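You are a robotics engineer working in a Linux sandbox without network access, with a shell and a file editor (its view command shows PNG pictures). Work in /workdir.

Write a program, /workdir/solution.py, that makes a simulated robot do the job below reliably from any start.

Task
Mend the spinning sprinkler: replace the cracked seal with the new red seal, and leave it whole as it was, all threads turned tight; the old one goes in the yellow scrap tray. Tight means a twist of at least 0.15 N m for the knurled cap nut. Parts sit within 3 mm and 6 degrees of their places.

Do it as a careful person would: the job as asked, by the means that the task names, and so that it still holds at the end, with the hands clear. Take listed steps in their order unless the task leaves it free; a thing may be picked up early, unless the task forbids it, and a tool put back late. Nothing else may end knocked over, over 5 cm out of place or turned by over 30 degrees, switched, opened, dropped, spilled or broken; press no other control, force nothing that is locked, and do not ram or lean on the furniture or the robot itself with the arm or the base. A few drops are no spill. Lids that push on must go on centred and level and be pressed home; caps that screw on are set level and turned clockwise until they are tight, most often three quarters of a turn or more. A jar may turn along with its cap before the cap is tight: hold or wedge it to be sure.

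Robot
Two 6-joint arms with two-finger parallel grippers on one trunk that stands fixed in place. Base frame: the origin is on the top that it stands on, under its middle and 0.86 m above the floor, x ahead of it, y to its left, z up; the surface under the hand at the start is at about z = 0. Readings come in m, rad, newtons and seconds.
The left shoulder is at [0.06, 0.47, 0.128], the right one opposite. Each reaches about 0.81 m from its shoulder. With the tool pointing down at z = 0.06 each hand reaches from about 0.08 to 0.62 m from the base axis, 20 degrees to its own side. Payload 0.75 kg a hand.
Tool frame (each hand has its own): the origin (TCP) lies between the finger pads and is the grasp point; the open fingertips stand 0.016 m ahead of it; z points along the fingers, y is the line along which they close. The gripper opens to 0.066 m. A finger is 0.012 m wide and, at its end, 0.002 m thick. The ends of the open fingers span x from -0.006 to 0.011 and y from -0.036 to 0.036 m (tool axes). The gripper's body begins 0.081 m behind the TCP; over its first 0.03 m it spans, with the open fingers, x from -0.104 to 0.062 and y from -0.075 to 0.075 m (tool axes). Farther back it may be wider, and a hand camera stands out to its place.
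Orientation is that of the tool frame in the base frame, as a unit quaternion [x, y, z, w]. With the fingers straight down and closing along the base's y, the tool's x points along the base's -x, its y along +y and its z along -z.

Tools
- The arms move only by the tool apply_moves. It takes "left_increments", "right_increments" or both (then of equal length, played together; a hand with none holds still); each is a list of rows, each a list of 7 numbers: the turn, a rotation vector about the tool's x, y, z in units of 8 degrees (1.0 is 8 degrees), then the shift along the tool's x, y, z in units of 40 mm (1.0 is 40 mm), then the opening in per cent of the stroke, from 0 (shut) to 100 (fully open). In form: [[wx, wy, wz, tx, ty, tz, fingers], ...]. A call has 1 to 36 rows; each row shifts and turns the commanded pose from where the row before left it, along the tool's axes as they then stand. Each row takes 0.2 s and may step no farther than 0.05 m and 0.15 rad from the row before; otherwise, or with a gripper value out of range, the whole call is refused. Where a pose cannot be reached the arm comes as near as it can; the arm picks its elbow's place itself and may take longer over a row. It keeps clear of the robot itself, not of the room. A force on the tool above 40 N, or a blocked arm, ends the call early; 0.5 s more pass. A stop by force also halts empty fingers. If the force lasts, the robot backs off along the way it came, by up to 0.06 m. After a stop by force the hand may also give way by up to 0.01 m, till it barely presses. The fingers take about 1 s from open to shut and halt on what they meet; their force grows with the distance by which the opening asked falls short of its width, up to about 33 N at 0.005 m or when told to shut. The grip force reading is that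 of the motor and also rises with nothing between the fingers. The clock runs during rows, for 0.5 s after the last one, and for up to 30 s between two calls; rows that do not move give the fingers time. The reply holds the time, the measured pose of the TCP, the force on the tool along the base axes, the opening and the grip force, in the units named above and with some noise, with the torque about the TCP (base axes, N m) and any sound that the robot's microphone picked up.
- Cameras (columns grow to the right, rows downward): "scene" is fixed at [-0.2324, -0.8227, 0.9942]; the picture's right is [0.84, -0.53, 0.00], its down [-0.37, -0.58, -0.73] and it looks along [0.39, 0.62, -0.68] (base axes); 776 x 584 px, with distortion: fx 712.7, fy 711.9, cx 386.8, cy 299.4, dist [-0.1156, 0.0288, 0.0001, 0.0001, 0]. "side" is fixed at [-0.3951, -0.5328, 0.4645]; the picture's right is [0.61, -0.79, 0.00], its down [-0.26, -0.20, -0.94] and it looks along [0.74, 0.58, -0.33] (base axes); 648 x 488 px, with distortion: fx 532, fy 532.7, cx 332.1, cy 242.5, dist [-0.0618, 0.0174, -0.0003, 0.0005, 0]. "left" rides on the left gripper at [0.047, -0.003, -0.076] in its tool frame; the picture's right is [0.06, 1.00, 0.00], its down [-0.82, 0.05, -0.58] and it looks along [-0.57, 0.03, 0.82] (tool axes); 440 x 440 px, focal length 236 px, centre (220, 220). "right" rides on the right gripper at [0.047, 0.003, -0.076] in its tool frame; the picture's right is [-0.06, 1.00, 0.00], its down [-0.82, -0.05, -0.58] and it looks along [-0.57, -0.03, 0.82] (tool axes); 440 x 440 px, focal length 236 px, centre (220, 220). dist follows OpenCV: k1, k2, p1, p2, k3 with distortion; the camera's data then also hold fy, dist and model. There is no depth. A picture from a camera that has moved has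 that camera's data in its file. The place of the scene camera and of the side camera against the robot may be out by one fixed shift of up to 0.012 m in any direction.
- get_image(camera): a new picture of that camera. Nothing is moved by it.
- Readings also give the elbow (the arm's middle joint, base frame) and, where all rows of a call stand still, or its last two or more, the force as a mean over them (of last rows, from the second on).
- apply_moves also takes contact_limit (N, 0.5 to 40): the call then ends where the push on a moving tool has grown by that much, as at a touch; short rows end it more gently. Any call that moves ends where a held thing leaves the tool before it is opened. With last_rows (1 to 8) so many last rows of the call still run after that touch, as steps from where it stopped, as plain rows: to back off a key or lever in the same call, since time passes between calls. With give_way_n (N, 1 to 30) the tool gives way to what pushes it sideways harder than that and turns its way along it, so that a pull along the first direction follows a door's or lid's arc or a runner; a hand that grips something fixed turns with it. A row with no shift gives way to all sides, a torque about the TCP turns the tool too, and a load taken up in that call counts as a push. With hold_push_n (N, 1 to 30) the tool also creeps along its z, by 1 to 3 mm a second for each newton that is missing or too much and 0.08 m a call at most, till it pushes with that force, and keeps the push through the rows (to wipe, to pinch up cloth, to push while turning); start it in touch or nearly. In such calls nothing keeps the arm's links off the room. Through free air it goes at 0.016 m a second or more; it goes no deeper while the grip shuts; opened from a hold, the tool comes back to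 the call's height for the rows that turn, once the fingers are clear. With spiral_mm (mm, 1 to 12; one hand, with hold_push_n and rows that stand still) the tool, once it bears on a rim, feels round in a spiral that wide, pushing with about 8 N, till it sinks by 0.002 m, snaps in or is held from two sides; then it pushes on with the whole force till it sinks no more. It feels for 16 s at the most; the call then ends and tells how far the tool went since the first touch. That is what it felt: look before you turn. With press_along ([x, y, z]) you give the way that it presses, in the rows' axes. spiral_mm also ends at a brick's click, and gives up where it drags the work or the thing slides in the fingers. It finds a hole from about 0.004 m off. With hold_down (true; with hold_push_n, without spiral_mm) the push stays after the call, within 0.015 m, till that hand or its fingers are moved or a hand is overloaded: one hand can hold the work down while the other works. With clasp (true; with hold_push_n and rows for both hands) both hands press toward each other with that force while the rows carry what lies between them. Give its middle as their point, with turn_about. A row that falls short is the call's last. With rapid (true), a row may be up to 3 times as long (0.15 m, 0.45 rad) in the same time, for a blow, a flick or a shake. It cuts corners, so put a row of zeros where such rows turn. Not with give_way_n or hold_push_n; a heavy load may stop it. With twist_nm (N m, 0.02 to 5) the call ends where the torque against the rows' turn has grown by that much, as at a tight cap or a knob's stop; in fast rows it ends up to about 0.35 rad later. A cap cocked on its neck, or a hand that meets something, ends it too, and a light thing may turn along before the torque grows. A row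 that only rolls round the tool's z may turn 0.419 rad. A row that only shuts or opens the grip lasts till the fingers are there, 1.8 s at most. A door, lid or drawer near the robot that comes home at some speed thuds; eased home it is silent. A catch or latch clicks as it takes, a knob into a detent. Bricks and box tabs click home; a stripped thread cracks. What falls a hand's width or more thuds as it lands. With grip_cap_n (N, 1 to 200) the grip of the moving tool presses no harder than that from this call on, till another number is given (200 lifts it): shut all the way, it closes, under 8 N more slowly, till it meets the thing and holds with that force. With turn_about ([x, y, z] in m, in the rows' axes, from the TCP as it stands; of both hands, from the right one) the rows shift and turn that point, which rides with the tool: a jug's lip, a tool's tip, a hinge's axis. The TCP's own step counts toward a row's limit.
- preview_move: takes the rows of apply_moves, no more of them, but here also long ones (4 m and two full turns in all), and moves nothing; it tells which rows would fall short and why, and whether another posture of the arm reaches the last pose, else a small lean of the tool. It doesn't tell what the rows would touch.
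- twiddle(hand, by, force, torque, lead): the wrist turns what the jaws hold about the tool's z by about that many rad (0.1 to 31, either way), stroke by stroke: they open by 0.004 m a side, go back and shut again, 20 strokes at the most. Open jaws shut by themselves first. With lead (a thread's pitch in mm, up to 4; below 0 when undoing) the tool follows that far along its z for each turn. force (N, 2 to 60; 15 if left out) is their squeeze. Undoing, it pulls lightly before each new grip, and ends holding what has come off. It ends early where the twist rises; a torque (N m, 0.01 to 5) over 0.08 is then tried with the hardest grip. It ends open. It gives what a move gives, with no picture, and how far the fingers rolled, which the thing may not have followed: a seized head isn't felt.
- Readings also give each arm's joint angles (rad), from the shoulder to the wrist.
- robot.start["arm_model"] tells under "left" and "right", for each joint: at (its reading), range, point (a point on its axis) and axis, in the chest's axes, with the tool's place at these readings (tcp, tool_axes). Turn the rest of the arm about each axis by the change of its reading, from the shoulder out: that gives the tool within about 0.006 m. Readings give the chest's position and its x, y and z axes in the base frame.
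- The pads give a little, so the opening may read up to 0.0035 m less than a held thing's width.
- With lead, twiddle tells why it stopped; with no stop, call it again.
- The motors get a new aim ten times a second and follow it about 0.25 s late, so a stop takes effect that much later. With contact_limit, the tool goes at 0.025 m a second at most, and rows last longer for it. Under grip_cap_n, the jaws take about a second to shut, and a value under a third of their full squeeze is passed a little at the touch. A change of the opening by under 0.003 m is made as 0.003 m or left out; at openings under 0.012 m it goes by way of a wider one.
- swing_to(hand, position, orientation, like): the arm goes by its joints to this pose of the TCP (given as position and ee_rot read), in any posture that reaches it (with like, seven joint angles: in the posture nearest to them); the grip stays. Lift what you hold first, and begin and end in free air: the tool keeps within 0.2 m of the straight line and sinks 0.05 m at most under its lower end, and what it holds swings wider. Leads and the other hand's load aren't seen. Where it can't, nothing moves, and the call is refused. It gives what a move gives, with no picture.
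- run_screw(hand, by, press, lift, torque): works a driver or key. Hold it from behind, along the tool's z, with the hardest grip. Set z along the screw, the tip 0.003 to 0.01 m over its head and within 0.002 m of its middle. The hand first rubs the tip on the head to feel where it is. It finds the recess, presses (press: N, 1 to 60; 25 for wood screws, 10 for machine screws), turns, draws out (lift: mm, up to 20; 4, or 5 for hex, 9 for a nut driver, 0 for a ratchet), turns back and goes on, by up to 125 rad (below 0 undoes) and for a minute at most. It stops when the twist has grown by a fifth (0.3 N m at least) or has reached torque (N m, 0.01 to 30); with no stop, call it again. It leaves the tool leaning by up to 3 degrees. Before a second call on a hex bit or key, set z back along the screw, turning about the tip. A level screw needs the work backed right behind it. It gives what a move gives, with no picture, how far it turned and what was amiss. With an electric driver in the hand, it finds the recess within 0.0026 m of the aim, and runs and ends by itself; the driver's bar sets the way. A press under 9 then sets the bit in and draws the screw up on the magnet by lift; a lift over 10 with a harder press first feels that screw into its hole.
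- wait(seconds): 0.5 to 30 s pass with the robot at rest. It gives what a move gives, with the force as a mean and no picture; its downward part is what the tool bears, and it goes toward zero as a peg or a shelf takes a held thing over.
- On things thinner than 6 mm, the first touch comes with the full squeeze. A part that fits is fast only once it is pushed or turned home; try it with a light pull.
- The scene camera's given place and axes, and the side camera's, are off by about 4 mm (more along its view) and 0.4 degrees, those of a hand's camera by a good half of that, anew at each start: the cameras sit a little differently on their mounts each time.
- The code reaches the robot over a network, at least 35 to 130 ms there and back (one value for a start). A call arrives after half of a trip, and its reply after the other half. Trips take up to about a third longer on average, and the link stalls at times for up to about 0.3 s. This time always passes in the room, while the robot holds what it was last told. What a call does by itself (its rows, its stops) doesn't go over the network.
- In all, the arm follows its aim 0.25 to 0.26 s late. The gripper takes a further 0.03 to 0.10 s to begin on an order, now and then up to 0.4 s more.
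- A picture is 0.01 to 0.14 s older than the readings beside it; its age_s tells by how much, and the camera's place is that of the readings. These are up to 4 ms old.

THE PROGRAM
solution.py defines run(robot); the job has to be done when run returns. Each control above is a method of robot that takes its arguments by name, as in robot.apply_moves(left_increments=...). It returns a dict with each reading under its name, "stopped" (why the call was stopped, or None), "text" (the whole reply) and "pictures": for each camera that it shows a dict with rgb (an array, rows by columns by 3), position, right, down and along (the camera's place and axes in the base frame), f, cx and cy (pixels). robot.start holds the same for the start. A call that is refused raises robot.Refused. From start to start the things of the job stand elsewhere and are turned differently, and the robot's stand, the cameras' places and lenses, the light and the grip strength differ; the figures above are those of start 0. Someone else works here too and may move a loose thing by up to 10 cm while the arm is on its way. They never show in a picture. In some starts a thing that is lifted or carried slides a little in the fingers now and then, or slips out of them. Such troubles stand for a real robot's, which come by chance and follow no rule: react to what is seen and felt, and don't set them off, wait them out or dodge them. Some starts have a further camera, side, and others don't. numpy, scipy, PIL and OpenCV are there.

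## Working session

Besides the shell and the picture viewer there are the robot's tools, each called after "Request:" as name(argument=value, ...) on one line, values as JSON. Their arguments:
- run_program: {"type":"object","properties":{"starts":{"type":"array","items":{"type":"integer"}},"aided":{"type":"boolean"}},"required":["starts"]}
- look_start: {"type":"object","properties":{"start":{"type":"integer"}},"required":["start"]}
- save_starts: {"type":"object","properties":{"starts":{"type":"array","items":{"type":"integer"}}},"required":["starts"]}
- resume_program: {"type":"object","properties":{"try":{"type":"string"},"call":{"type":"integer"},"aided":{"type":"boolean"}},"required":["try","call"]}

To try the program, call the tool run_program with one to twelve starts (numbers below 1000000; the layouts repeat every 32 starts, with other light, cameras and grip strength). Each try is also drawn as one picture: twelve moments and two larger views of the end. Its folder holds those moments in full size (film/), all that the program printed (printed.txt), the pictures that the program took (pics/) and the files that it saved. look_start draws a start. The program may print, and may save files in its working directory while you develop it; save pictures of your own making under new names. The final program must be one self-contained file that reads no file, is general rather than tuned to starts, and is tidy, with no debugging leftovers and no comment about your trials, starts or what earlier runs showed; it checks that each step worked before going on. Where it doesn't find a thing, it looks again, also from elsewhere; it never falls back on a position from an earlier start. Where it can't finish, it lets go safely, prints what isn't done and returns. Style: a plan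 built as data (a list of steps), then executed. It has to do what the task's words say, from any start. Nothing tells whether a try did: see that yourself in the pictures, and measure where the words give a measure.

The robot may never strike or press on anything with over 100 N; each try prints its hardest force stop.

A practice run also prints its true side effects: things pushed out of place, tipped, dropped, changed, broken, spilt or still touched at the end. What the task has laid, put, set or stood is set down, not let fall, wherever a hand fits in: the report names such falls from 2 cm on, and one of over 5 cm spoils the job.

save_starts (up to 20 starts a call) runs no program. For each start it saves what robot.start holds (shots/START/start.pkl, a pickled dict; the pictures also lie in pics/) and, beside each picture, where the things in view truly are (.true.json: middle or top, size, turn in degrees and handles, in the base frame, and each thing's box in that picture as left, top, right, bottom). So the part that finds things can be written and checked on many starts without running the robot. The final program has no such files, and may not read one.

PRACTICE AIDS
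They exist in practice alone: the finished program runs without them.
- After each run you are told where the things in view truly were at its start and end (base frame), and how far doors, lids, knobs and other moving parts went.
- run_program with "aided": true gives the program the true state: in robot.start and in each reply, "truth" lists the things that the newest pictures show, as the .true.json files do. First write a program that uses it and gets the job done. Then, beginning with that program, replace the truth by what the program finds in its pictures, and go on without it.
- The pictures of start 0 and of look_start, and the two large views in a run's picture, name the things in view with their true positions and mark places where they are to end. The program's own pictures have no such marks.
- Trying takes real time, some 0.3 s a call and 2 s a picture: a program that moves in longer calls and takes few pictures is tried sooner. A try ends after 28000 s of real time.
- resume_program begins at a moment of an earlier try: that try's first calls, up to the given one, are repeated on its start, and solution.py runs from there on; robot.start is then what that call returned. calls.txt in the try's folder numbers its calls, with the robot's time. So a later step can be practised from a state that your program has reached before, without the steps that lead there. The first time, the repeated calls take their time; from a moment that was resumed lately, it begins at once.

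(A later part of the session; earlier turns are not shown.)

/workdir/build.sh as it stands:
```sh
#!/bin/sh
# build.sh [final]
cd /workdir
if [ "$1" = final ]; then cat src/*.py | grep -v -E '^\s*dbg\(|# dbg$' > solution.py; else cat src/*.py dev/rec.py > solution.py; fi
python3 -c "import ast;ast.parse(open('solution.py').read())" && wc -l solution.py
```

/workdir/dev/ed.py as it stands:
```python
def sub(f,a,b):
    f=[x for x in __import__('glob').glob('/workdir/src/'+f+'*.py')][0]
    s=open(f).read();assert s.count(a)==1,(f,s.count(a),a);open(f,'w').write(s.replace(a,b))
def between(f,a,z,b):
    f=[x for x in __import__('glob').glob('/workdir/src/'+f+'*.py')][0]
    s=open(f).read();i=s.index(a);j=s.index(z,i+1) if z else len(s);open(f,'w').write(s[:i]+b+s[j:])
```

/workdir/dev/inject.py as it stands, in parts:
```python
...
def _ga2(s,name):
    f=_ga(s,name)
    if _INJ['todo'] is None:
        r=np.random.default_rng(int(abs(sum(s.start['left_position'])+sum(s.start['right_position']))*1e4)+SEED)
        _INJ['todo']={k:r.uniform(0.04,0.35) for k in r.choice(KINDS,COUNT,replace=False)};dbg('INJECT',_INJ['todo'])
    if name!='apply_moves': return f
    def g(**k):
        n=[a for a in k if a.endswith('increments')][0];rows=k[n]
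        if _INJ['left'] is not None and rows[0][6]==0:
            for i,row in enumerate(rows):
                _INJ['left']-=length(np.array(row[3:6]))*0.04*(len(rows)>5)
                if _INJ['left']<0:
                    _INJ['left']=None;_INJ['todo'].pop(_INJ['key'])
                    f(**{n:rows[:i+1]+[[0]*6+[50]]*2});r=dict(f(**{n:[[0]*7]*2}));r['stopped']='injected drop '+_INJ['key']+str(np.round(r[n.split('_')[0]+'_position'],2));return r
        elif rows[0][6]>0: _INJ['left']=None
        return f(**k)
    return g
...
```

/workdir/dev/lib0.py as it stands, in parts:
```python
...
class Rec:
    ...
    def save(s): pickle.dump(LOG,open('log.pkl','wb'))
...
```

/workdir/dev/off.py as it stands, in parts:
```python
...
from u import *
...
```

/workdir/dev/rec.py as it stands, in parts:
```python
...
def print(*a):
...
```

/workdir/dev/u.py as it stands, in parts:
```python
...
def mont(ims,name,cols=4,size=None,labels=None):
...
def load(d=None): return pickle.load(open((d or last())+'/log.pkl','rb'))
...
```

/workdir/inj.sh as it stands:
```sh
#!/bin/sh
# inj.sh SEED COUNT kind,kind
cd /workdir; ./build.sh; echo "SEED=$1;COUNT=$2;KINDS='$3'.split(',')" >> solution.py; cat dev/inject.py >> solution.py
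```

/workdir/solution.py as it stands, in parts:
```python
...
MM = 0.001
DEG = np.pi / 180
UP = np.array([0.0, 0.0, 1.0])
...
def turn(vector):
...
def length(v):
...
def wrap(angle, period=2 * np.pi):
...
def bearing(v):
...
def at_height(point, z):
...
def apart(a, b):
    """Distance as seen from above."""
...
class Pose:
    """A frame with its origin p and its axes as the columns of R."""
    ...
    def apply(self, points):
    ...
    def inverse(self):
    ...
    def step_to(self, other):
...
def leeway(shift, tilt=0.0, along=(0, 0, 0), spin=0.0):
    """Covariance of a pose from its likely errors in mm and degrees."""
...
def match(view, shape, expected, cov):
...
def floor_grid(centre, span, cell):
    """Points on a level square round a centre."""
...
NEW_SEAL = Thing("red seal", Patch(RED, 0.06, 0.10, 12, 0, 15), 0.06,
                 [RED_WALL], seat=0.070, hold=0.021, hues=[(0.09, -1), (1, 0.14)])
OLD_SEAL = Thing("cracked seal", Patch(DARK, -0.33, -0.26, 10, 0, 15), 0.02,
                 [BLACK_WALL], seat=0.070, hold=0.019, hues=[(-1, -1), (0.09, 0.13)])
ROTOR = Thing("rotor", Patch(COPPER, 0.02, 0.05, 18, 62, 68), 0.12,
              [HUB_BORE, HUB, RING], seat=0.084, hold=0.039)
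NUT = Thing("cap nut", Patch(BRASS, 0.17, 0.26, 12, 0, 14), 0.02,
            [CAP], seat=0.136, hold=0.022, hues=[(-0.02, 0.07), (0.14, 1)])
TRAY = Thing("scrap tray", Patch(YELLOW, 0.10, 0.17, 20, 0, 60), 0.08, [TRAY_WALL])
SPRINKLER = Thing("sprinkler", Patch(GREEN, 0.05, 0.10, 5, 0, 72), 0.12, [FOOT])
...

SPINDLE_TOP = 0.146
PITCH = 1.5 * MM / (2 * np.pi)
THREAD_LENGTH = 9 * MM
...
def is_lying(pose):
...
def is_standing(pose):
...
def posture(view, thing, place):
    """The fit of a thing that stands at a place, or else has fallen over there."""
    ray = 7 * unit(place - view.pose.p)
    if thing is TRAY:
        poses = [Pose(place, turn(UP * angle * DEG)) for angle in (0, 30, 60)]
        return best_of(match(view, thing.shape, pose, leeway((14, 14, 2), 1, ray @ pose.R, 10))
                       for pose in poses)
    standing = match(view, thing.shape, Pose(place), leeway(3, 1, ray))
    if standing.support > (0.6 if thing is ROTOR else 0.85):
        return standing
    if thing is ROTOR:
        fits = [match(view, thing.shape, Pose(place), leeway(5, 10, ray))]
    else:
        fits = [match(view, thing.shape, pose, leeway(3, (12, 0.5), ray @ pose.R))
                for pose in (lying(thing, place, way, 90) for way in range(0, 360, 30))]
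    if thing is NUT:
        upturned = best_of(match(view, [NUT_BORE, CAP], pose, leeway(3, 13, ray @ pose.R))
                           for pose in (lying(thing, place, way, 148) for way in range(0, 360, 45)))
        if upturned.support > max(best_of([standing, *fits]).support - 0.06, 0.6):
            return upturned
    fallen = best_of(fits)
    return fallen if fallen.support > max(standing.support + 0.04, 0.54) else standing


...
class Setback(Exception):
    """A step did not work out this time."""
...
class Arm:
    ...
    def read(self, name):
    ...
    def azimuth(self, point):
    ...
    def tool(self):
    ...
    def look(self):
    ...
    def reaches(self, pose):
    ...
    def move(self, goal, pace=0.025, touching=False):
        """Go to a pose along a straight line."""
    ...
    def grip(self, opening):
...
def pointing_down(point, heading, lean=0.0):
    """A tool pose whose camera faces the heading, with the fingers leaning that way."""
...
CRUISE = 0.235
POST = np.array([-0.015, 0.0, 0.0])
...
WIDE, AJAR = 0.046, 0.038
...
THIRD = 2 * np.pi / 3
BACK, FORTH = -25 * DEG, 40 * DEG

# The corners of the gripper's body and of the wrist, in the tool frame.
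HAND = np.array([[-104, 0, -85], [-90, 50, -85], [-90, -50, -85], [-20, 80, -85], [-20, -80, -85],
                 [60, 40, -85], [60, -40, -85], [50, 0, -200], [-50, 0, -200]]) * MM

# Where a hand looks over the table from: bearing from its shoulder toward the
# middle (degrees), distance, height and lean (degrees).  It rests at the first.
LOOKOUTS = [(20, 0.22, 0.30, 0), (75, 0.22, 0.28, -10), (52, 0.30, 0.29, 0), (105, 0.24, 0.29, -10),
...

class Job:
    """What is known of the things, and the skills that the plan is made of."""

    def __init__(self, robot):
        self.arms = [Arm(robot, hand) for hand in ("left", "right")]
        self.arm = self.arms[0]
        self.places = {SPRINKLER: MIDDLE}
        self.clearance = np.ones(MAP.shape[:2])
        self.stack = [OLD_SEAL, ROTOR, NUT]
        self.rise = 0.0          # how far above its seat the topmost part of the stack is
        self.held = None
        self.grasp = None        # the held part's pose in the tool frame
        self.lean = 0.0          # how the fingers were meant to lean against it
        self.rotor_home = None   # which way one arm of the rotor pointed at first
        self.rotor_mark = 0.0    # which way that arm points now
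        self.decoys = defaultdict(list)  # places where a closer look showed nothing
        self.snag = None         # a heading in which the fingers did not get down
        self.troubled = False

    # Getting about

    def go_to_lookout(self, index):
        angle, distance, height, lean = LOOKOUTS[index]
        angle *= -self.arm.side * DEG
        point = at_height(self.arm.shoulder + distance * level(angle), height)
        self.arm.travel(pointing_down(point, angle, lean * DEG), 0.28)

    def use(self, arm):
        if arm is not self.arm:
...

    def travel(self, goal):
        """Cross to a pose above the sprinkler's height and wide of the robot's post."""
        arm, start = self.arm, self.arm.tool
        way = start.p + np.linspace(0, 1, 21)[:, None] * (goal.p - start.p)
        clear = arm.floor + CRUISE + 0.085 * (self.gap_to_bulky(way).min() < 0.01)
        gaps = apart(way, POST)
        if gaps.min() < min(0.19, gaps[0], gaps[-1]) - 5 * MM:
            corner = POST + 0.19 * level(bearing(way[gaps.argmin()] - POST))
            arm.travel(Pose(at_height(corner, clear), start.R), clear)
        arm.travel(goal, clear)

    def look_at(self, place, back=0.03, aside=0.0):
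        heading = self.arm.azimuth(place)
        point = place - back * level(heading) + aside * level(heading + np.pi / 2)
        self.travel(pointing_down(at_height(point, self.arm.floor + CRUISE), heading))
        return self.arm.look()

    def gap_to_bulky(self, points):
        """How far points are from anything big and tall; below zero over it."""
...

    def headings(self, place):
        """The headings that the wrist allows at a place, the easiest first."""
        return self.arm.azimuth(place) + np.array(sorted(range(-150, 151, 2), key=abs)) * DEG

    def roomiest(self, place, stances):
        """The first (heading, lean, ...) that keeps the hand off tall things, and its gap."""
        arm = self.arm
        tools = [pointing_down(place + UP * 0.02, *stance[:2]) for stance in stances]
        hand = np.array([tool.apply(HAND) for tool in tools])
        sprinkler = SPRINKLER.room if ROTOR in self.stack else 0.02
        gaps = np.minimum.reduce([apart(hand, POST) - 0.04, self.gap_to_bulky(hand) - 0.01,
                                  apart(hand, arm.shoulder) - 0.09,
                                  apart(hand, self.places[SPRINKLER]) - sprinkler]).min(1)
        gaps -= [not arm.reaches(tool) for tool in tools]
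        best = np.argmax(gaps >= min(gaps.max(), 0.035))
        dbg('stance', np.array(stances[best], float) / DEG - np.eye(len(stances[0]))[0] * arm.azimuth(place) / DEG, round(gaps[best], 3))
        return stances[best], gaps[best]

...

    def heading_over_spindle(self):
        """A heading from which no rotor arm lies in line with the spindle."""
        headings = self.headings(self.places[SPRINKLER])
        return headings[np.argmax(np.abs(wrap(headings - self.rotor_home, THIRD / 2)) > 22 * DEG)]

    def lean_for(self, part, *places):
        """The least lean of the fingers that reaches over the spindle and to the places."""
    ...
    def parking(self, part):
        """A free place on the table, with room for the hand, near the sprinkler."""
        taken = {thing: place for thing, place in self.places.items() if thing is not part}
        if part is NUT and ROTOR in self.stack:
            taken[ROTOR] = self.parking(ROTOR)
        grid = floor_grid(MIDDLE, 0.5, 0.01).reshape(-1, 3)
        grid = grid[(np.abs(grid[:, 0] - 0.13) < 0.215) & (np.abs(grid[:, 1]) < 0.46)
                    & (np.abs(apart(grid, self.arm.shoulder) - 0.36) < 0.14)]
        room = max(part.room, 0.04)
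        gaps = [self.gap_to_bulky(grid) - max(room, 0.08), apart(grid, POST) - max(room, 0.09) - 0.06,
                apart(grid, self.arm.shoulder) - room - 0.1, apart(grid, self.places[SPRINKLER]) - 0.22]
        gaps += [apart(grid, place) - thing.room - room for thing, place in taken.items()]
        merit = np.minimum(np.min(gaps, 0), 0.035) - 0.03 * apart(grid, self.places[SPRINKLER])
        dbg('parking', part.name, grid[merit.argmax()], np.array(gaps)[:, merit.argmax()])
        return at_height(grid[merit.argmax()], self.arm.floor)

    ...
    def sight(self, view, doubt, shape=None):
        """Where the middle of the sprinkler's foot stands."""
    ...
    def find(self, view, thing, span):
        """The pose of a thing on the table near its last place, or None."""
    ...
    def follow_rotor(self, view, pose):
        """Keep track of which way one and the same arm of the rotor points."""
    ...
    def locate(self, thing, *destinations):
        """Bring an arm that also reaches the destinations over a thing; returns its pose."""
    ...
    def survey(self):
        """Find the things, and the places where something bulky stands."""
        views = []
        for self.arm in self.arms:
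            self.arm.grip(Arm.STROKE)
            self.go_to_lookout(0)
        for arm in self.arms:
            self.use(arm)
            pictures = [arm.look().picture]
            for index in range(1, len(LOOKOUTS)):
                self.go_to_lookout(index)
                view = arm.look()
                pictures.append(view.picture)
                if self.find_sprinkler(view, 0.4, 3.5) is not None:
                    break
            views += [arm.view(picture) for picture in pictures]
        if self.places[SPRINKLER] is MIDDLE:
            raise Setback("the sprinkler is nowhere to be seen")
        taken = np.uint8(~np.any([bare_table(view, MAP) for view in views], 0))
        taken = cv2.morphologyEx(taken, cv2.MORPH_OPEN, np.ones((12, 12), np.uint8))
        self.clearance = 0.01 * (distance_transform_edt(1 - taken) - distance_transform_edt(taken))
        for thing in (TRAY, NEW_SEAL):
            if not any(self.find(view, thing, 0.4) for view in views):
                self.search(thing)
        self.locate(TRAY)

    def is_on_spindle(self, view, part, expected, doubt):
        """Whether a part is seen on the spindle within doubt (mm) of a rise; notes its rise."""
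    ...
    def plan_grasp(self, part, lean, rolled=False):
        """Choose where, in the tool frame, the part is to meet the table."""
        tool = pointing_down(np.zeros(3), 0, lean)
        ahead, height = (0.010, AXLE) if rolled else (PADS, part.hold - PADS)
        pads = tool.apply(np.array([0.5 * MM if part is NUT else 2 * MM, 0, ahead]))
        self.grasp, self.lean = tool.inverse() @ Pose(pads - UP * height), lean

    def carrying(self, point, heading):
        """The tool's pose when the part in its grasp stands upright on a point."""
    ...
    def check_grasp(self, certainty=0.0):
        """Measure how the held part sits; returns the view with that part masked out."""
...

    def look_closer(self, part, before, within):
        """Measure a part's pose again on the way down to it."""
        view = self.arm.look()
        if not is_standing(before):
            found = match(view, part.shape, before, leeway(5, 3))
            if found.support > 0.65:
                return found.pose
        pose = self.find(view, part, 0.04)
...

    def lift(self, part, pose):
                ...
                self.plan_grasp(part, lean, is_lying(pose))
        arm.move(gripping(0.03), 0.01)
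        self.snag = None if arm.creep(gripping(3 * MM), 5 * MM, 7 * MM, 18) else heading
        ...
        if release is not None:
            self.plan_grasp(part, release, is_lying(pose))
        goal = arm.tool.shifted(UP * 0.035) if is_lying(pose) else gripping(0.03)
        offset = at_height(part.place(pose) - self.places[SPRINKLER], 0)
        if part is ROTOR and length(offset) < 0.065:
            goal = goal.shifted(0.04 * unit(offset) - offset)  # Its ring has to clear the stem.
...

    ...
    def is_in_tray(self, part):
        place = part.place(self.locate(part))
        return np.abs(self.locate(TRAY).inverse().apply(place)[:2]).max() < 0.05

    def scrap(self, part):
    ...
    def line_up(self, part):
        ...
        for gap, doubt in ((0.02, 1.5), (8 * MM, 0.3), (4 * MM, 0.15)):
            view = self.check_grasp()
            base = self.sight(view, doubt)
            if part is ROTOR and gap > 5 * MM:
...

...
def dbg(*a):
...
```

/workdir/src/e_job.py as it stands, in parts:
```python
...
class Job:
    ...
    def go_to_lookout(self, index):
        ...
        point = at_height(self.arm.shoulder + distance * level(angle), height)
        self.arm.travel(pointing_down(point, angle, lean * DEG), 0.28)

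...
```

View /workdir/v.png

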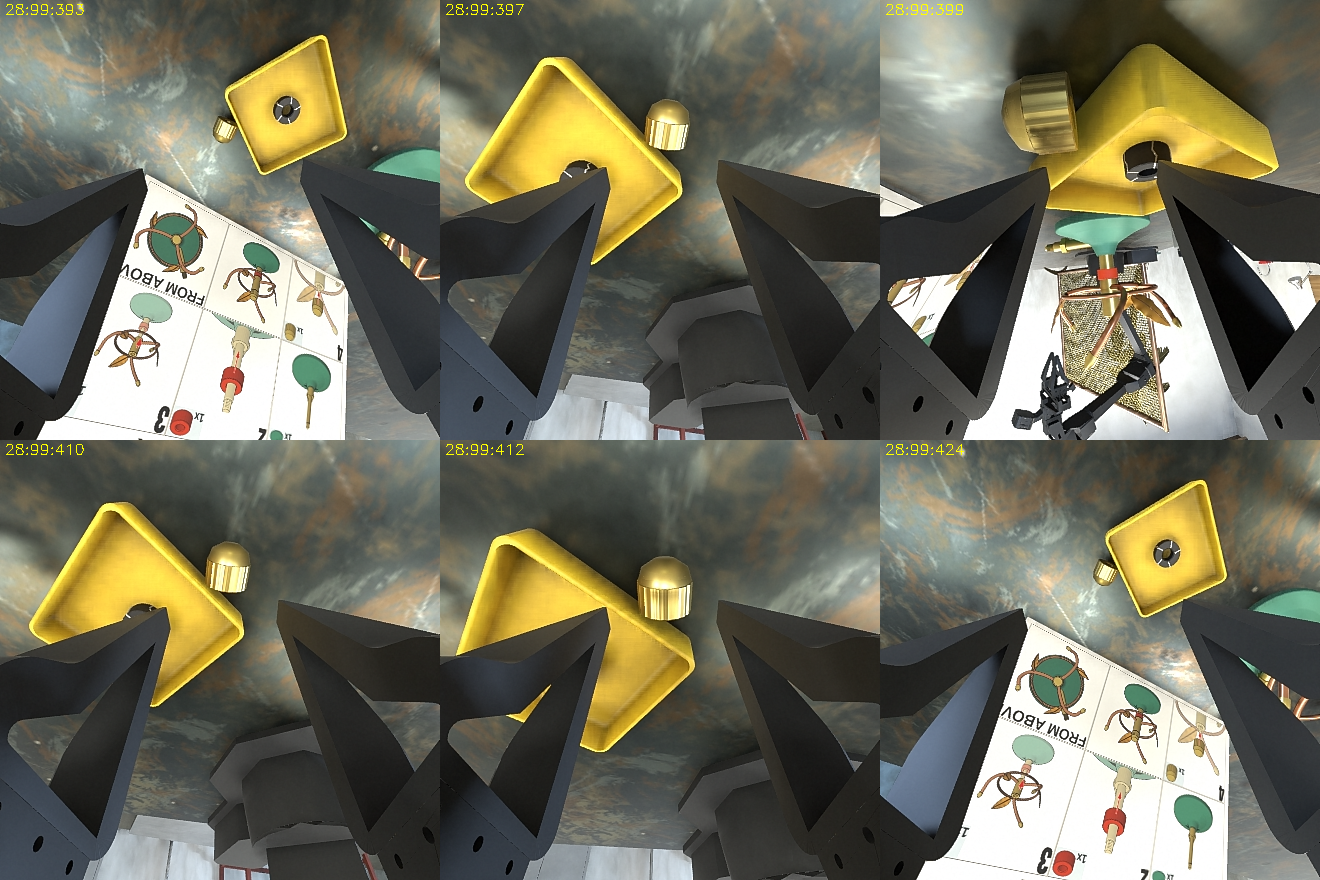

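```bash
cd /workdir && cat > /tmp/e.py <<'E'
exec(open('dev/ed.py').read())
sub('e','''[50, 0, -200], [-50, 0, -200]]) * MM
''','''[50, 0, -200], [-50, 0, -200]]) * MM
FINGERS = np.array([[x, side * y, z] for side in (1, -1)
                    for x, y, z in ((-5, 22, 12), (8, 22, 12), (-10, 27, -10), (10, 27, -10))]) * MM
''')
sub('e','''# The corners of the gripper's body and of the wrist, in the tool frame.''','''# The corners of the gripper's body and wrist, and of the open fingers, in the tool frame.''')
between('e','''        self.rise = 0.0          # how far''','''    # Getting about''','''        self.decoys = defaultdict(list)  # places where a closer look showed nothing
        self.tray = Pose(POST)
        self.rise = 0.0         # how far above its seat the topmost part of the stack is
        self.held = None
        self.grasp = None       # the held part's pose in the tool frame
        self.lean = 0.0         # how the fingers were meant to lean against it
        self.skew = None        # if it is carried lying: its bearing against the heading
        self.snag = None        # a heading in which the fingers did not get down
        self.rotor_home = None  # which way one arm of the rotor pointed at first
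        self.rotor_mark = 0.0   # which way that arm points now
        self.troubled = False

''')
between('e','    def travel(self, goal):','    def look_at','''    def route(self, start, end):
        """Points along a short way with one bend, wide of the robot and of bulky things."""
        middle, parts = (start + end) / 2, np.linspace(0, 1, 13)[:, None]
        bends = floor_grid(middle, 0.2, 0.02).reshape(-1, 1, 3)
        ways = np.hstack([start + parts[:-1] * (bends - start), bends + parts * (end - bends)])
        gaps = [self.gap_to_bulky(ways) - (ROTOR.room if self.held is ROTOR else 0.05),
                apart(ways, POST) - 0.19, apart(ways, self.arm.shoulder) - 0.21]
        crowding = (np.minimum(gaps, 0) ** 2).sum(0) / 0.02 ** 2
        costs = apart(ways[:, 1:], ways[:, :-1]) * (1 + crowding[:, 1:] + crowding[:, :-1])
        return ways[np.argmin(costs.sum(1) + 0.1 * (apart(bends[:, 0], middle) > 0.01))]

    def travel(self, goal):
        """Cross to a pose above the sprinkler's height, or higher over something bulky."""
        arm, start = self.arm, self.arm.tool
        way = self.route(start.p, goal.p)
        clear = arm.floor + CRUISE + 0.085 * (self.gap_to_bulky(way).min() < 0.01)
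        bend = way[len(way) // 2]
        if apart(start.p, goal.p) > 0.08 and apart(bend, (start.p + goal.p) / 2) > 0.01:
            dbg('bend', start.p[:2] / MM, bend[:2] / MM, goal.p[:2] / MM, self.held and self.held.name)
            heading = arm.heading + arm.azimuth(bend) - arm.azimuth(start.p)
            arm.travel(Pose(at_height(bend, clear), turn(UP * (heading - arm.heading)) @ start.R), clear)
        arm.travel(goal, clear)

''')
sub('e','''            heading = arm.heading + arm.azimuth(bend) - arm.azimuth(start.p)
            arm.travel(Pose(at_height(bend, clear), turn(UP * (heading - arm.heading)) @ start.R), clear)
''','''            waist = turn(UP * (arm.azimuth(bend) - arm.azimuth(start.p)))
            arm.travel(Pose(at_height(bend, clear), waist @ start.R), clear)
''')
between('e','    def roomiest','    def heading_over_spindle','''    def room_for(self, place, stances):
        """How clear of everything the hand is at a place, for each (heading, lean, ...)."""
        arm = self.arm
        tools = [pointing_down(place + UP * 0.02, *stance[:2]) for stance in stances]
        hand, fingers = (np.array([tool.apply(corners) for tool in tools]) for corners in (HAND, FINGERS))
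        sprinkler = SPRINKLER.room if ROTOR in self.stack else 0.02
        gaps = np.hstack([apart(hand, POST) - 0.04, apart(hand, arm.shoulder) - 0.09,
                          apart(hand, self.places[SPRINKLER]) - sprinkler,
                          self.gap_to_bulky(hand) - 0.01,
                          5 * (np.abs(self.gap_to_tray(fingers)) - 3 * MM)])
        return gaps.min(1) - [not arm.reaches(tool) for tool in tools]

    def heading_at(self, place):
        """The heading for setting a part down; a lying one must then be easy to stand up."""
        def room(turned, lean):
            return self.room_for(place, [(heading + turned, lean) for heading in headings])
        headings = self.headings(place)
        gaps = room(0, self.lean)
        if self.skew is not None:
            gaps = np.minimum(gaps, np.maximum(room(self.skew, BACK), room(self.skew + np.pi, FORTH)))
        dbg('heading', (headings[roomiest(gaps)] - headings[0]) / DEG, gaps[roomiest(gaps)])
        return headings[roomiest(gaps)]

    def stance_for(self, part, pose):
        """The heading and lean for picking a part up, and the lean for setting it down again.

        The last is None where the part can go straight on.  Otherwise it is first
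        stood up, or brought to where there is more room.
        """
        place, along, tilt = part.place(pose), bearing(pose.axis), pose.tilt
        headings, lean = self.headings(place), self.lean_for(part, place)
        if is_lying(pose):
            direct = [stance for way in (headings if tilt > 160 * DEG else [along])
                      for stance in ((way, BACK, FORTH), (way + np.pi, FORTH, BACK))]
            others = [(heading, lean, lean) for lean in (0, FORTH)
                      for heading in [*(along + np.array([0, 180, 90, 270]) * DEG), *headings]]
        elif not is_standing(pose):
            direct, others = ([(along + np.pi, lean, lean - tilt), (along, -lean, tilt - lean)]
                              for lean in (tilt, tilt / 2))
        elif part is ROTOR:
            wanted = self.heading_over_spindle() + self.rotor_mark - self.rotor_home
            misses = np.abs(wrap(headings - wanted, THIRD)) + 0.2 * np.abs(wrap(headings - wanted))
            direct = [(headings[misses.argmin()], lean, None)]
            others = [(heading, lean, lean) for heading in headings]
        else:
            direct = [(heading, lean, None) for heading in headings]
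            others = [(heading, FORTH, FORTH) for heading in headings]
        stances = direct + others
        gaps = self.room_for(place, stances)
        if self.snag is not None:
            gaps -= [0.5 * (abs(wrap(stance[0] - self.snag, np.pi)) < 40 * DEG) for stance in stances]
        best = roomiest(gaps[:len(direct)] if gaps[:len(direct)].max() > 0 else gaps)
        dbg('stance', np.array(stances[best], float) / DEG - np.eye(3)[0] * headings[0] / DEG, round(gaps[best], 3), round(gaps[:len(direct)].max(), 3))
        return stances[best]

''')
sub('e','''    def headings(self, place):''','''    def gap_to_tray(self, points):
        """How far points are from the tray's rim; below zero inside it."""
        return np.abs(self.tray.inverse().apply(points)[..., :2]).max(-1) - TRAY_RIM

    def headings(self, place):''')
sub('e','''class Job:''','''def roomiest(gaps):
    """The index of the first gap that is ample, or else about the widest."""
    return np.argmax(gaps >= min(gaps.max() - 5 * MM, 0.035))


class Job:''')
sub('c','SPINDLE_TOP = 0.146\n','TRAY_RIM = 0.052\nSPINDLE_TOP = 0.146\n')
sub('e','''            if thing is ROTOR:
                self.follow_rotor(view, pose)
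        return pose''','''            if thing is ROTOR:
                self.follow_rotor(view, pose)
            if thing is TRAY:
                self.tray = pose
        return pose''')
sub('e','''        return np.abs(self.locate(TRAY).inverse().apply(place)[:2]).max() < 0.05
''','''        self.locate(TRAY)
        return self.gap_to_tray(place) < -2 * MM
''')
sub('e','if part is NUT and ROTOR in self.stack:','if part is NUT and self.stack == [OLD_SEAL, ROTOR]:')
sub('e','''        self.grasp, self.lean = tool.inverse() @ Pose(pads - UP * height), lean
''','''        self.grasp, self.lean, self.skew = tool.inverse() @ Pose(pads - UP * height), lean, None
''')
between('e','    def look_closer','        arm.move(gripping(0.03), 0.01)','''    def look_closer(self, part, before):
        """Measure a part's pose again on the way down to it."""
        view = self.arm.look()
        if not is_standing(before):
            found = match(view, part.shape, before, leeway(5, 3))
            if found.support > 0.65:
                return found.pose
        pose = self.find(view, part, 0.04)
        if pose is None:
            self.decoys[part].append(part.place(before))
            raise Setback(f"the {part.name} is no longer where it was")
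        return pose

    def lift(self, part, pose):
        """Grip a part on the table and raise it; tells whether it can go on in this grasp."""
        def gripping(gap):
            return self.carrying(part.place(pose) + UP * gap, heading)
        arm = self.arm
        arm.grip(WIDE)
        heading, lean, release = self.stance_for(part, pose)
        self.plan_grasp(part, lean, is_lying(pose))
        for gap in (0.07, 0.03, 0.03, 0.03):
            aim = gripping(gap)
            self.travel(aim)
            before, pose = pose, self.look_closer(part, pose)
            if not (is_standing(pose) and is_standing(before) and apart(pose.p, before.p) < 0.02):
                heading, lean, release = self.stance_for(part, pose)
                self.plan_grasp(part, lean, is_lying(pose))
            change = aim.step_to(gripping(0.03))
            if length(change[:3]) < 0.012 and length(change[3:]) < 20 * DEG:
                break
        else:
            raise Setback(f"the {part.name} cannot be made out")
''')
sub('e','''            self.plan_grasp(part, release, is_lying(pose))
''','''            self.plan_grasp(part, release, is_lying(pose))
        if is_lying(pose) and release == lean:
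            self.skew = bearing(pose.axis) - heading
''')
sub('e','''            view = self.check_grasp()
            base = self.sight(view, doubt)''','''            view = self.check_grasp(0.25)
            base = self.sight(view, doubt)''')
sub('e','''        for thing in (TRAY, NEW_SEAL):
            if not any''','''        np.save('clear.npy', self.clearance)  # dbg
        for thing in (TRAY, NEW_SEAL):
            if not any''')
E
python3 /tmp/e.py && ./inj.sh 7 1 "cap nut-on" && sed -i 's/r.uniform(0.04,0.35)/r.uniform(0.06,0.2)/' solution.py; cat dev/fake.py | head -20
```

```text
1738 solution.py
"""kinematic stand-in with a crude painter, only to catch typos"""
import pickle,sys,os
sys.path.insert(0,'/workdir/dev');from lay import truth
os.makedirs('/tmp/fk',exist_ok=True);os.chdir('/tmp/fk');open('dbg.txt','w')
exec(open('/workdir/solution.py').read())
Arm.softness=lambda s,j:np.array([[1e-6]*6,[0]*6]);Arm.NOT_WORTH_REVERSING=np.zeros(6)
class R:
    class Refused(Exception): pass
    def __init__(s,n):
        s.start=pickle.load(open(f'/workdir/shots/{n}/start.pkl','rb'));s.r=dict(s.start,text='',stopped=None);s.r.pop('pictures')
        s.A={h:Arm(s,h) for h in ('left','right')};s.q={h:a.joints for h,a in s.A.items()};s.c={h:a.tool for h,a in s.A.items()};T=truth(n);s.base=at_height(T['knurled cap nut']['centre'],0)
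        s.P={p:Pose(s.base+UP*p.seat) for p in (OLD_SEAL,ROTOR,NUT)};s.P[NEW_SEAL]=Pose(at_height(T['red seal']['centre'],0));s.tray=at_height(T.get('yellow scrap tray',{'centre':[.152,-.067]})['centre'],0);s.held=None;s.n=0
    def get_image(s,camera):
        a=s.A[camera];a.reply=s.r;c=a.tool@a.mount;p=dict(s.start['pictures'][camera],position=c.p,right=c.R[:,0],down=c.R[:,1],along=c.R[:,2]);v=a.view(p);im=np.full((440,440,3),110,np.uint8)
        col={GREEN:(90,170,130),RED:(210,60,50),YELLOW:(190,165,70),COPPER:(210,140,100),DARK:(40,40,40),PLAIN:(120,110,50),GOLD:(250,220,130)}
        L=[(lathe(YELLOW,(20,60)),Pose(s.tray)),(FOOT,Pose(s.base)),(COLLAR,Pose(s.base)),(BLACK_WALL,s.P[OLD_SEAL]),(RED_WALL,s.P[NEW_SEAL]),(SHAFT,Pose(s.base)),(THREAD,Pose(s.base))]+[(x,s.P[ROTOR]) for x in ROTOR.shape[::-1]]+[(CAP,s.P[NUT])]+([(x,s.P[s.held[0]]) for x in s.held[0].shape[::-1]] if s.held else [])
        for x,P in L:
            m=np.zeros((440,440),np.uint8)
            if c.inverse().apply(P.p)[2]>.03: x.cover(m,v,P);im[cv2.erode(m,cv2.getStructuringElement(2,(5,5)))>0]=col[x.tint]
        im[cv2.erode(v.hidden,np.ones((5,5),np.uint8))>0]=30
```

Request:
run_program(starts=[97,99,101,65,113,114], aided=true)

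```text
start 97: the program ran to its end; ended at 712 s after 480 calls; force stops 0; side effects: none; picture: runs/029_start97/film.png
truly, at the start (base frame, m): sprinkler foot middle [0.204, -0.055, 0.073], turned -91.0 degrees; red seal middle [0.104, 0.095, 0.011], turned -83.0 degrees; sprinkler rotor middle [0.191, -0.053, 0.125], turned -91.0 degrees; knurled cap nut middle [0.199, -0.055, 0.149], turned -91.0 degrees; cracked seal middle [0.199, -0.055, 0.077], turned -91.0 degrees; yellow scrap tray top [0.204, -0.224, 0.004], turned -59.0 degrees; sprinkler leaflet middle [0.469, -0.332, 0.133], turned -75.0 degrees; yellow scrap tray middle [0.204, -0.224, 0.014], turned -59.0 degrees
truly, at the end (base frame, m): sprinkler foot middle [0.204, -0.055, 0.073], turned -91.0 degrees; red seal middle [0.199, -0.055, 0.077], turned -90.0 degrees; sprinkler rotor middle [0.191, -0.053, 0.125], turned -91.0 degrees; knurled cap nut middle [0.199, -0.055, 0.149], turned -142.0 degrees; cracked seal middle [0.206, -0.224, 0.011], turned -94.0 degrees; yellow scrap tray top [0.205, -0.222, 0.004], turned -59.0 degrees; sprinkler leaflet middle [0.469, -0.332, 0.133], turned -75.0 degrees; yellow scrap tray middle [0.205, -0.222, 0.014], turned -59.0 degrees
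screw the cap nut tight: the right arm was stopped: injected drop cap nut-on[ 0.27 -0.36  0.1 ]
The sprinkler is mended.

start 99: the program ran to its end; ended at 712 s after 494 calls; force stops 0; side effects: none; picture: runs/029_start99/film.png
truly, at the start (base frame, m): sprinkler foot middle [0.192, -0.023, 0.073], turned -94.0 degrees; red seal middle [0.154, 0.151, 0.011], turned -106.0 degrees; sprinkler rotor middle [0.178, -0.02, 0.125], turned -94.0 degrees; knurled cap nut middle [0.186, -0.022, 0.149], turned -94.0 degrees; cracked seal middle [0.186, -0.022, 0.077], turned -94.0 degrees; yellow scrap tray top [0.222, -0.249, 0.004], turned -109.0 degrees; sprinkler leaflet middle [0.464, -0.111, 0.133], turned -84.0 degrees; yellow scrap tray middle [0.222, -0.249, 0.014], turned -109.0 degrees; spares dish middle [0.154, 0.151, 0.004], turned -106.0 degrees
truly, at the end (base frame, m): sprinkler foot middle [0.192, -0.023, 0.073], turned -95.0 degrees; red seal middle [0.187, -0.022, 0.077], turned -103.0 degrees; sprinkler rotor middle [0.179, -0.02, 0.125], turned -93.0 degrees; knurled cap nut middle [0.186, -0.022, 0.149], turned -159.0 degrees; cracked seal middle [0.217, -0.247, 0.011], turned -83.0 degrees; yellow scrap tray top [0.222, -0.249, 0.004], turned -109.0 degrees; yellow scrap tray middle [0.222, -0.249, 0.014], turned -109.0 degrees; spares dish middle [0.153, 0.151, 0.004], turned -106.0 degrees; sprinkler leaflet middle [0.464, -0.111, 0.133], turned -84.0 degrees
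screw the cap nut tight: the right arm was stopped: injected drop cap nut-on[ 0.29 -0.38  0.22]
The sprinkler is mended.

start 101: the program ran to its end; ended at 712 s after 465 calls; force stops 0; side effects: none; picture: runs/029_start101/film.png
truly, at the start (base frame, m): sprinkler foot middle [0.172, -0.038, 0.073], turned -81.0 degrees; red seal middle [0.154, 0.169, 0.011], turned -70.0 degrees; sprinkler rotor middle [0.159, -0.038, 0.125], turned -81.0 degrees; knurled cap nut middle [0.167, -0.039, 0.149], turned -81.0 degrees; cracked seal middle [0.167, -0.039, 0.077], turned -81.0 degrees; yellow scrap tray top [0.16, -0.2, 0.004], turned -92.0 degrees; sprinkler leaflet middle [0.502, -0.149, 0.133], turned -111.0 degrees; yellow scrap tray middle [0.16, -0.2, 0.014], turned -92.0 degrees; spares dish middle [0.154, 0.169, 0.004], turned -70.0 degrees
truly, at the end (base frame, m): sprinkler foot middle [0.172, -0.038, 0.073], turned -81.0 degrees; red seal middle [0.167, -0.039, 0.077], turned -55.0 degrees; sprinkler rotor middle [0.158, -0.038, 0.125], turned -81.0 degrees; knurled cap nut middle [0.167, -0.039, 0.149], turned -176.0 degrees; cracked seal middle [0.156, -0.197, 0.011], turned -86.0 degrees; yellow scrap tray top [0.16, -0.199, 0.004], turned -92.0 degrees; yellow scrap tray middle [0.16, -0.199, 0.014], turned -92.0 degrees; spares dish middle [0.154, 0.168, 0.004], turned -70.0 degrees; sprinkler leaflet middle [0.502, -0.149, 0.133], turned -111.0 degrees
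screw the cap nut tight: the right arm was stopped: injected drop cap nut-on[-0.02 -0.22  0.14]
The sprinkler is mended.

start 65: the program ran to its end; ended at 773 s after 515 calls; force stops 0; side effects: none; picture: runs/029_start65/film.png
truly, at the start (base frame, m): sprinkler foot middle [0.204, -0.055, 0.073], turned -91.0 degrees; red seal middle [0.104, 0.095, 0.011], turned -83.0 degrees; sprinkler rotor middle [0.191, -0.053, 0.125], turned -91.0 degrees; knurled cap nut middle [0.199, -0.055, 0.149], turned -91.0 degrees; cracked seal middle [0.199, -0.055, 0.077], turned -91.0 degrees; yellow scrap tray top [0.204, -0.224, 0.004], turned -59.0 degrees; sprinkler leaflet middle [0.469, -0.332, 0.133], turned -75.0 degrees; yellow scrap tray middle [0.204, -0.224, 0.014], turned -59.0 degrees; spares dish middle [0.104, 0.095, 0.004], turned -83.0 degrees
truly, at the end (base frame, m): sprinkler foot middle [0.204, -0.054, 0.073], turned -91.0 degrees; red seal middle [0.198, -0.055, 0.077], turned -87.0 degrees; sprinkler rotor middle [0.191, -0.052, 0.125], turned -91.0 degrees; knurled cap nut middle [0.199, -0.054, 0.149], turned 179.0 degrees; cracked seal middle [0.203, -0.222, 0.011], turned -93.0 degrees; yellow scrap tray top [0.204, -0.223, 0.004], turned -59.0 degrees; sprinkler leaflet middle [0.469, -0.332, 0.133], turned -75.0 degrees; yellow scrap tray middle [0.204, -0.223, 0.014], turned -59.0 degrees
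put the rotor back: the rotor is no longer where it was
screw the cap nut tight: the right arm was stopped: injected drop cap nut-on[ 0.27 -0.36  0.19]
The sprinkler is mended.

start 113: the program ran to its end; ended at 2542 s after 1196 calls; force stops 0; side effects: none; picture: runs/029_start113/film.png
truly, at the start (base frame, m): sprinkler foot middle [0.337, -0.086, 0.073], turned -71.0 degrees; red seal middle [0.174, 0.038, 0.011], turned -94.0 degrees; sprinkler rotor middle [0.323, -0.089, 0.125], turned -71.0 degrees; knurled cap nut middle [0.331, -0.088, 0.149], turned -71.0 degrees; cracked seal middle [0.331, -0.088, 0.077], turned -71.0 degrees; yellow scrap tray top [0.22, -0.28, 0.004], turned -96.0 degrees; yellow scrap tray middle [0.22, -0.28, 0.014], turned -96.0 degrees; spares dish middle [0.174, 0.038, 0.004], turned -94.0 degrees; sprinkler leaflet middle [0.617, -0.197, 0.133], turned -90.0 degrees
truly, at the end (base frame, m): sprinkler foot middle [0.337, -0.086, 0.073], turned -71.0 degrees; red seal middle [0.331, -0.088, 0.077], turned -98.0 degrees; sprinkler rotor middle [0.323, -0.089, 0.125], turned -70.0 degrees; knurled cap nut middle [0.012, -0.425, 0.013], turned -139.0 degrees; cracked seal middle [0.219, -0.274, 0.011], turned -94.0 degrees; yellow scrap tray top [0.22, -0.28, 0.004], turned -96.0 degrees; yellow scrap tray middle [0.22, -0.28, 0.014], turned -96.0 degrees
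screw the cap nut tight: the right arm was stopped: injected drop cap nut-on[ 0.09 -0.18  0.21]
screw the cap nut tight: the cap nut cannot be made out
screw the cap nut tight: the cap nut cannot be made out
screw the cap nut tight: the cap nut is nowhere to be seen
screw the cap nut tight: the cap nut cannot be made out
screw the cap nut tight: the cap nut cannot be made out
screw the cap nut tight: the cap nut is nowhere to be seen
screw the cap nut tight: the cap nut cannot be made out
Not done: screw the cap nut tight; look the sprinkler over

start 114: the program ran to its end; ended at 729 s after 457 calls; force stops 0; side effects: none; picture: runs/029_start114/film.png
truly, at the start (base frame, m): sprinkler foot middle [0.163, -0.037, 0.073], turned -103.0 degrees; red seal middle [0.245, 0.141, 0.011], turned -60.0 degrees; sprinkler rotor middle [0.15, -0.032, 0.125], turned -103.0 degrees; knurled cap nut middle [0.157, -0.035, 0.149], turned -103.0 degrees; cracked seal middle [0.157, -0.035, 0.077], turned -103.0 degrees; yellow scrap tray top [0.107, -0.227, 0.004], turned -93.0 degrees; spares dish middle [0.245, 0.141, 0.004], turned -60.0 degrees; sprinkler leaflet middle [0.546, -0.148, 0.133], turned -87.0 degrees; yellow scrap tray middle [0.107, -0.227, 0.014], turned -93.0 degrees
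truly, at the end (base frame, m): sprinkler foot middle [0.163, -0.037, 0.073], turned -103.0 degrees; red seal middle [0.158, -0.035, 0.077], turned -81.0 degrees; sprinkler rotor middle [0.15, -0.032, 0.125], turned -103.0 degrees; knurled cap nut middle [0.158, -0.035, 0.149], turned 124.0 degrees; cracked seal middle [0.106, -0.226, 0.011], turned -75.0 degrees; yellow scrap tray top [0.107, -0.227, 0.004], turned -93.0 degrees; yellow scrap tray middle [0.107, -0.227, 0.014], turned -93.0 degrees; spares dish middle [0.245, 0.141, 0.004], turned -60.0 degrees; sprinkler leaflet middle [0.546, -0.148, 0.133], turned -87.0 degrees
screw the cap nut tight: the right arm was stopped: injected drop cap nut-on[-0.04 -0.2   0.19]
The sprinkler is mended.
```

```bash
cd /workdir && cat > dev/routes.py <<'E'
exec(open('/workdir/dev/off.py').read())
import re
ims=[];lab=[]
for d in sorted(glob.glob('/workdir/runs/%03d_*'%int(sys.argv[1]))):
    C=np.load(d+'/clear.npy');S=440/1.21
    im=cv2.resize(np.uint8(np.where(C<0,90,np.where(C<0.12,200,250))),(440,440),interpolation=0)[::-1,::-1];im=np.dstack([im]*3).copy()
    px=lambda p:(int(220-(p[1])*S),int(220-(p[0]-0.15)*S))
    L=load(d)
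    for h,c in(('left',(0,0,255)),('right',(0,140,0))):
        P=[(a[h+'_position'],a[h+'_width']) for n,k,a in L if h+'_position' in a]
        for (a,w),(b,w2) in zip(P,P[1:]): cv2.line(im,px(a),px(b),(255,0,0) if .02<w<.03 else (255,0,255) if min(a[2],b[2])>0.31 else c,1,cv2.LINE_AA)
    cv2.circle(im,px(POST),int(.04*S),(0,0,0),-1)
    for s in(1,-1):cv2.circle(im,px((.06,.47*s)),int(.06*S),(0,0,0),1)
    ims.append(im);lab.append(d[14:]);print(d[14:],open(d+'/dbg.txt').read().count(' bend '))
mont(ims,'v.png',3 if len(ims)<7 else 4,None if len(ims)<7 else (330,330),lab)
E
python3 dev/routes.py 29; grep " bend " runs/029_start101/dbg.txt
```

```text
029_start101 7
029_start113 3
029_start114 7
029_start65 4
029_start97 4
029_start99 5
[75] bend [165.5 -42.4] [ 133.64 -131.35] [ -18.23 -220.3 ] cap nut
[105] bend [169.4 -39.7] [ 195.59 -269.76] [ 341.78 -459.82] rotor
[271] bend [ 341.7 -460. ] [ 256.06 -339.83] [170.42 -19.67] rotor
[319] bend [159.4 -68.5] [ 134.19 -118.21] [ -11.02 -247.91] None
[343] bend [ -18.8 -220.8] [ 155.41 -123.43] [169.62 -26.06] cap nut
[350] bend [ -15.9 -221.6] [ 131.5  -125.85] [158.89 -70.09] None
[375] bend [ -15.6 -223.6] [ 137.11 -125.27] [169.83 -26.94] cap nut
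```

View /workdir/v.png

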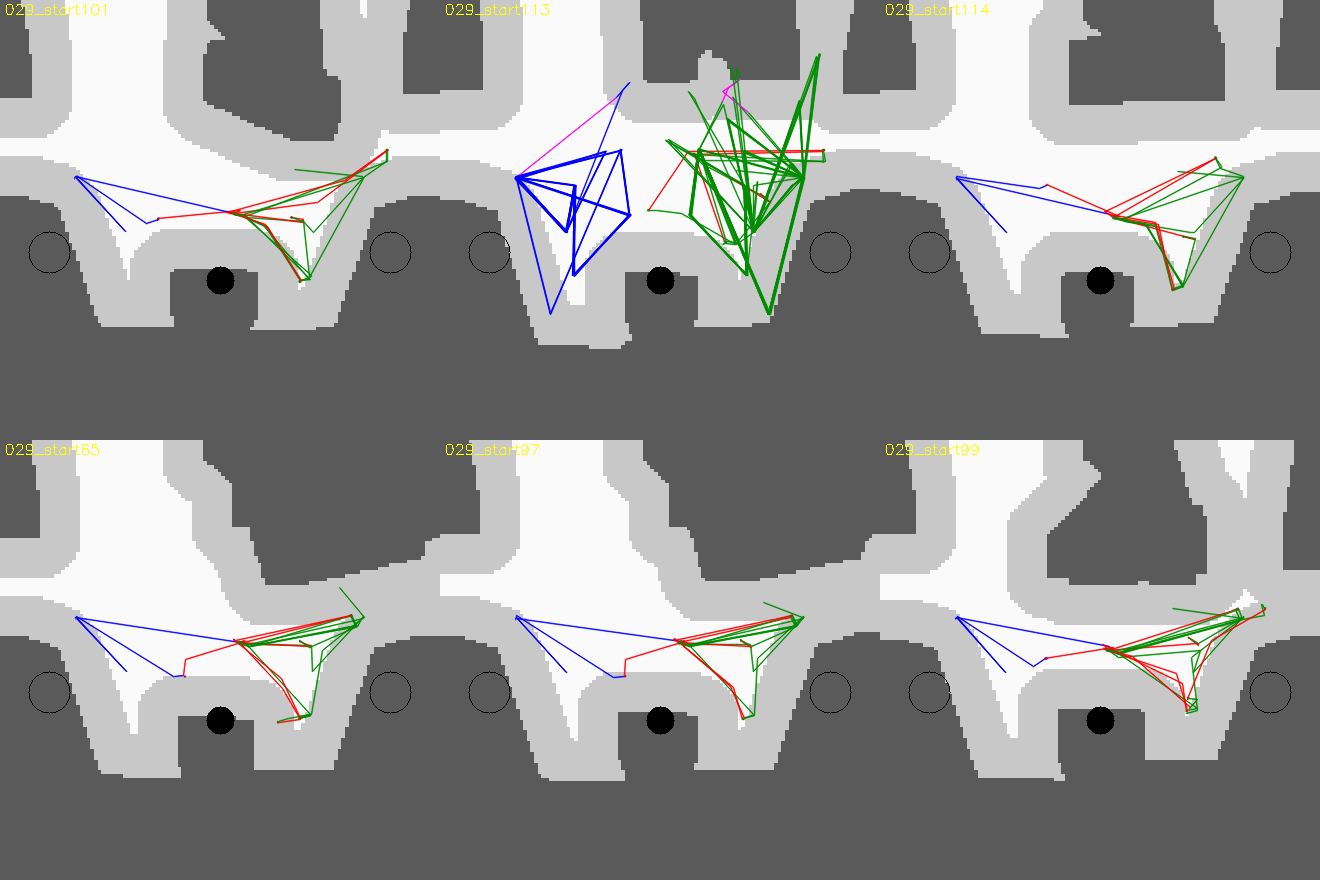

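```bash
cd /workdir && cat > /tmp/e.py <<'E'
exec(open('dev/ed.py').read())
sub('e','self.arm.travel(pointing_down(point, angle, lean * DEG), 0.28)','self.travel(pointing_down(point, angle, lean * DEG))')
E
python3 /tmp/e.py && ./build.sh && mkdir -p src_029 && cp src/*.py src_029/
```

```text
1738 solution.py
```

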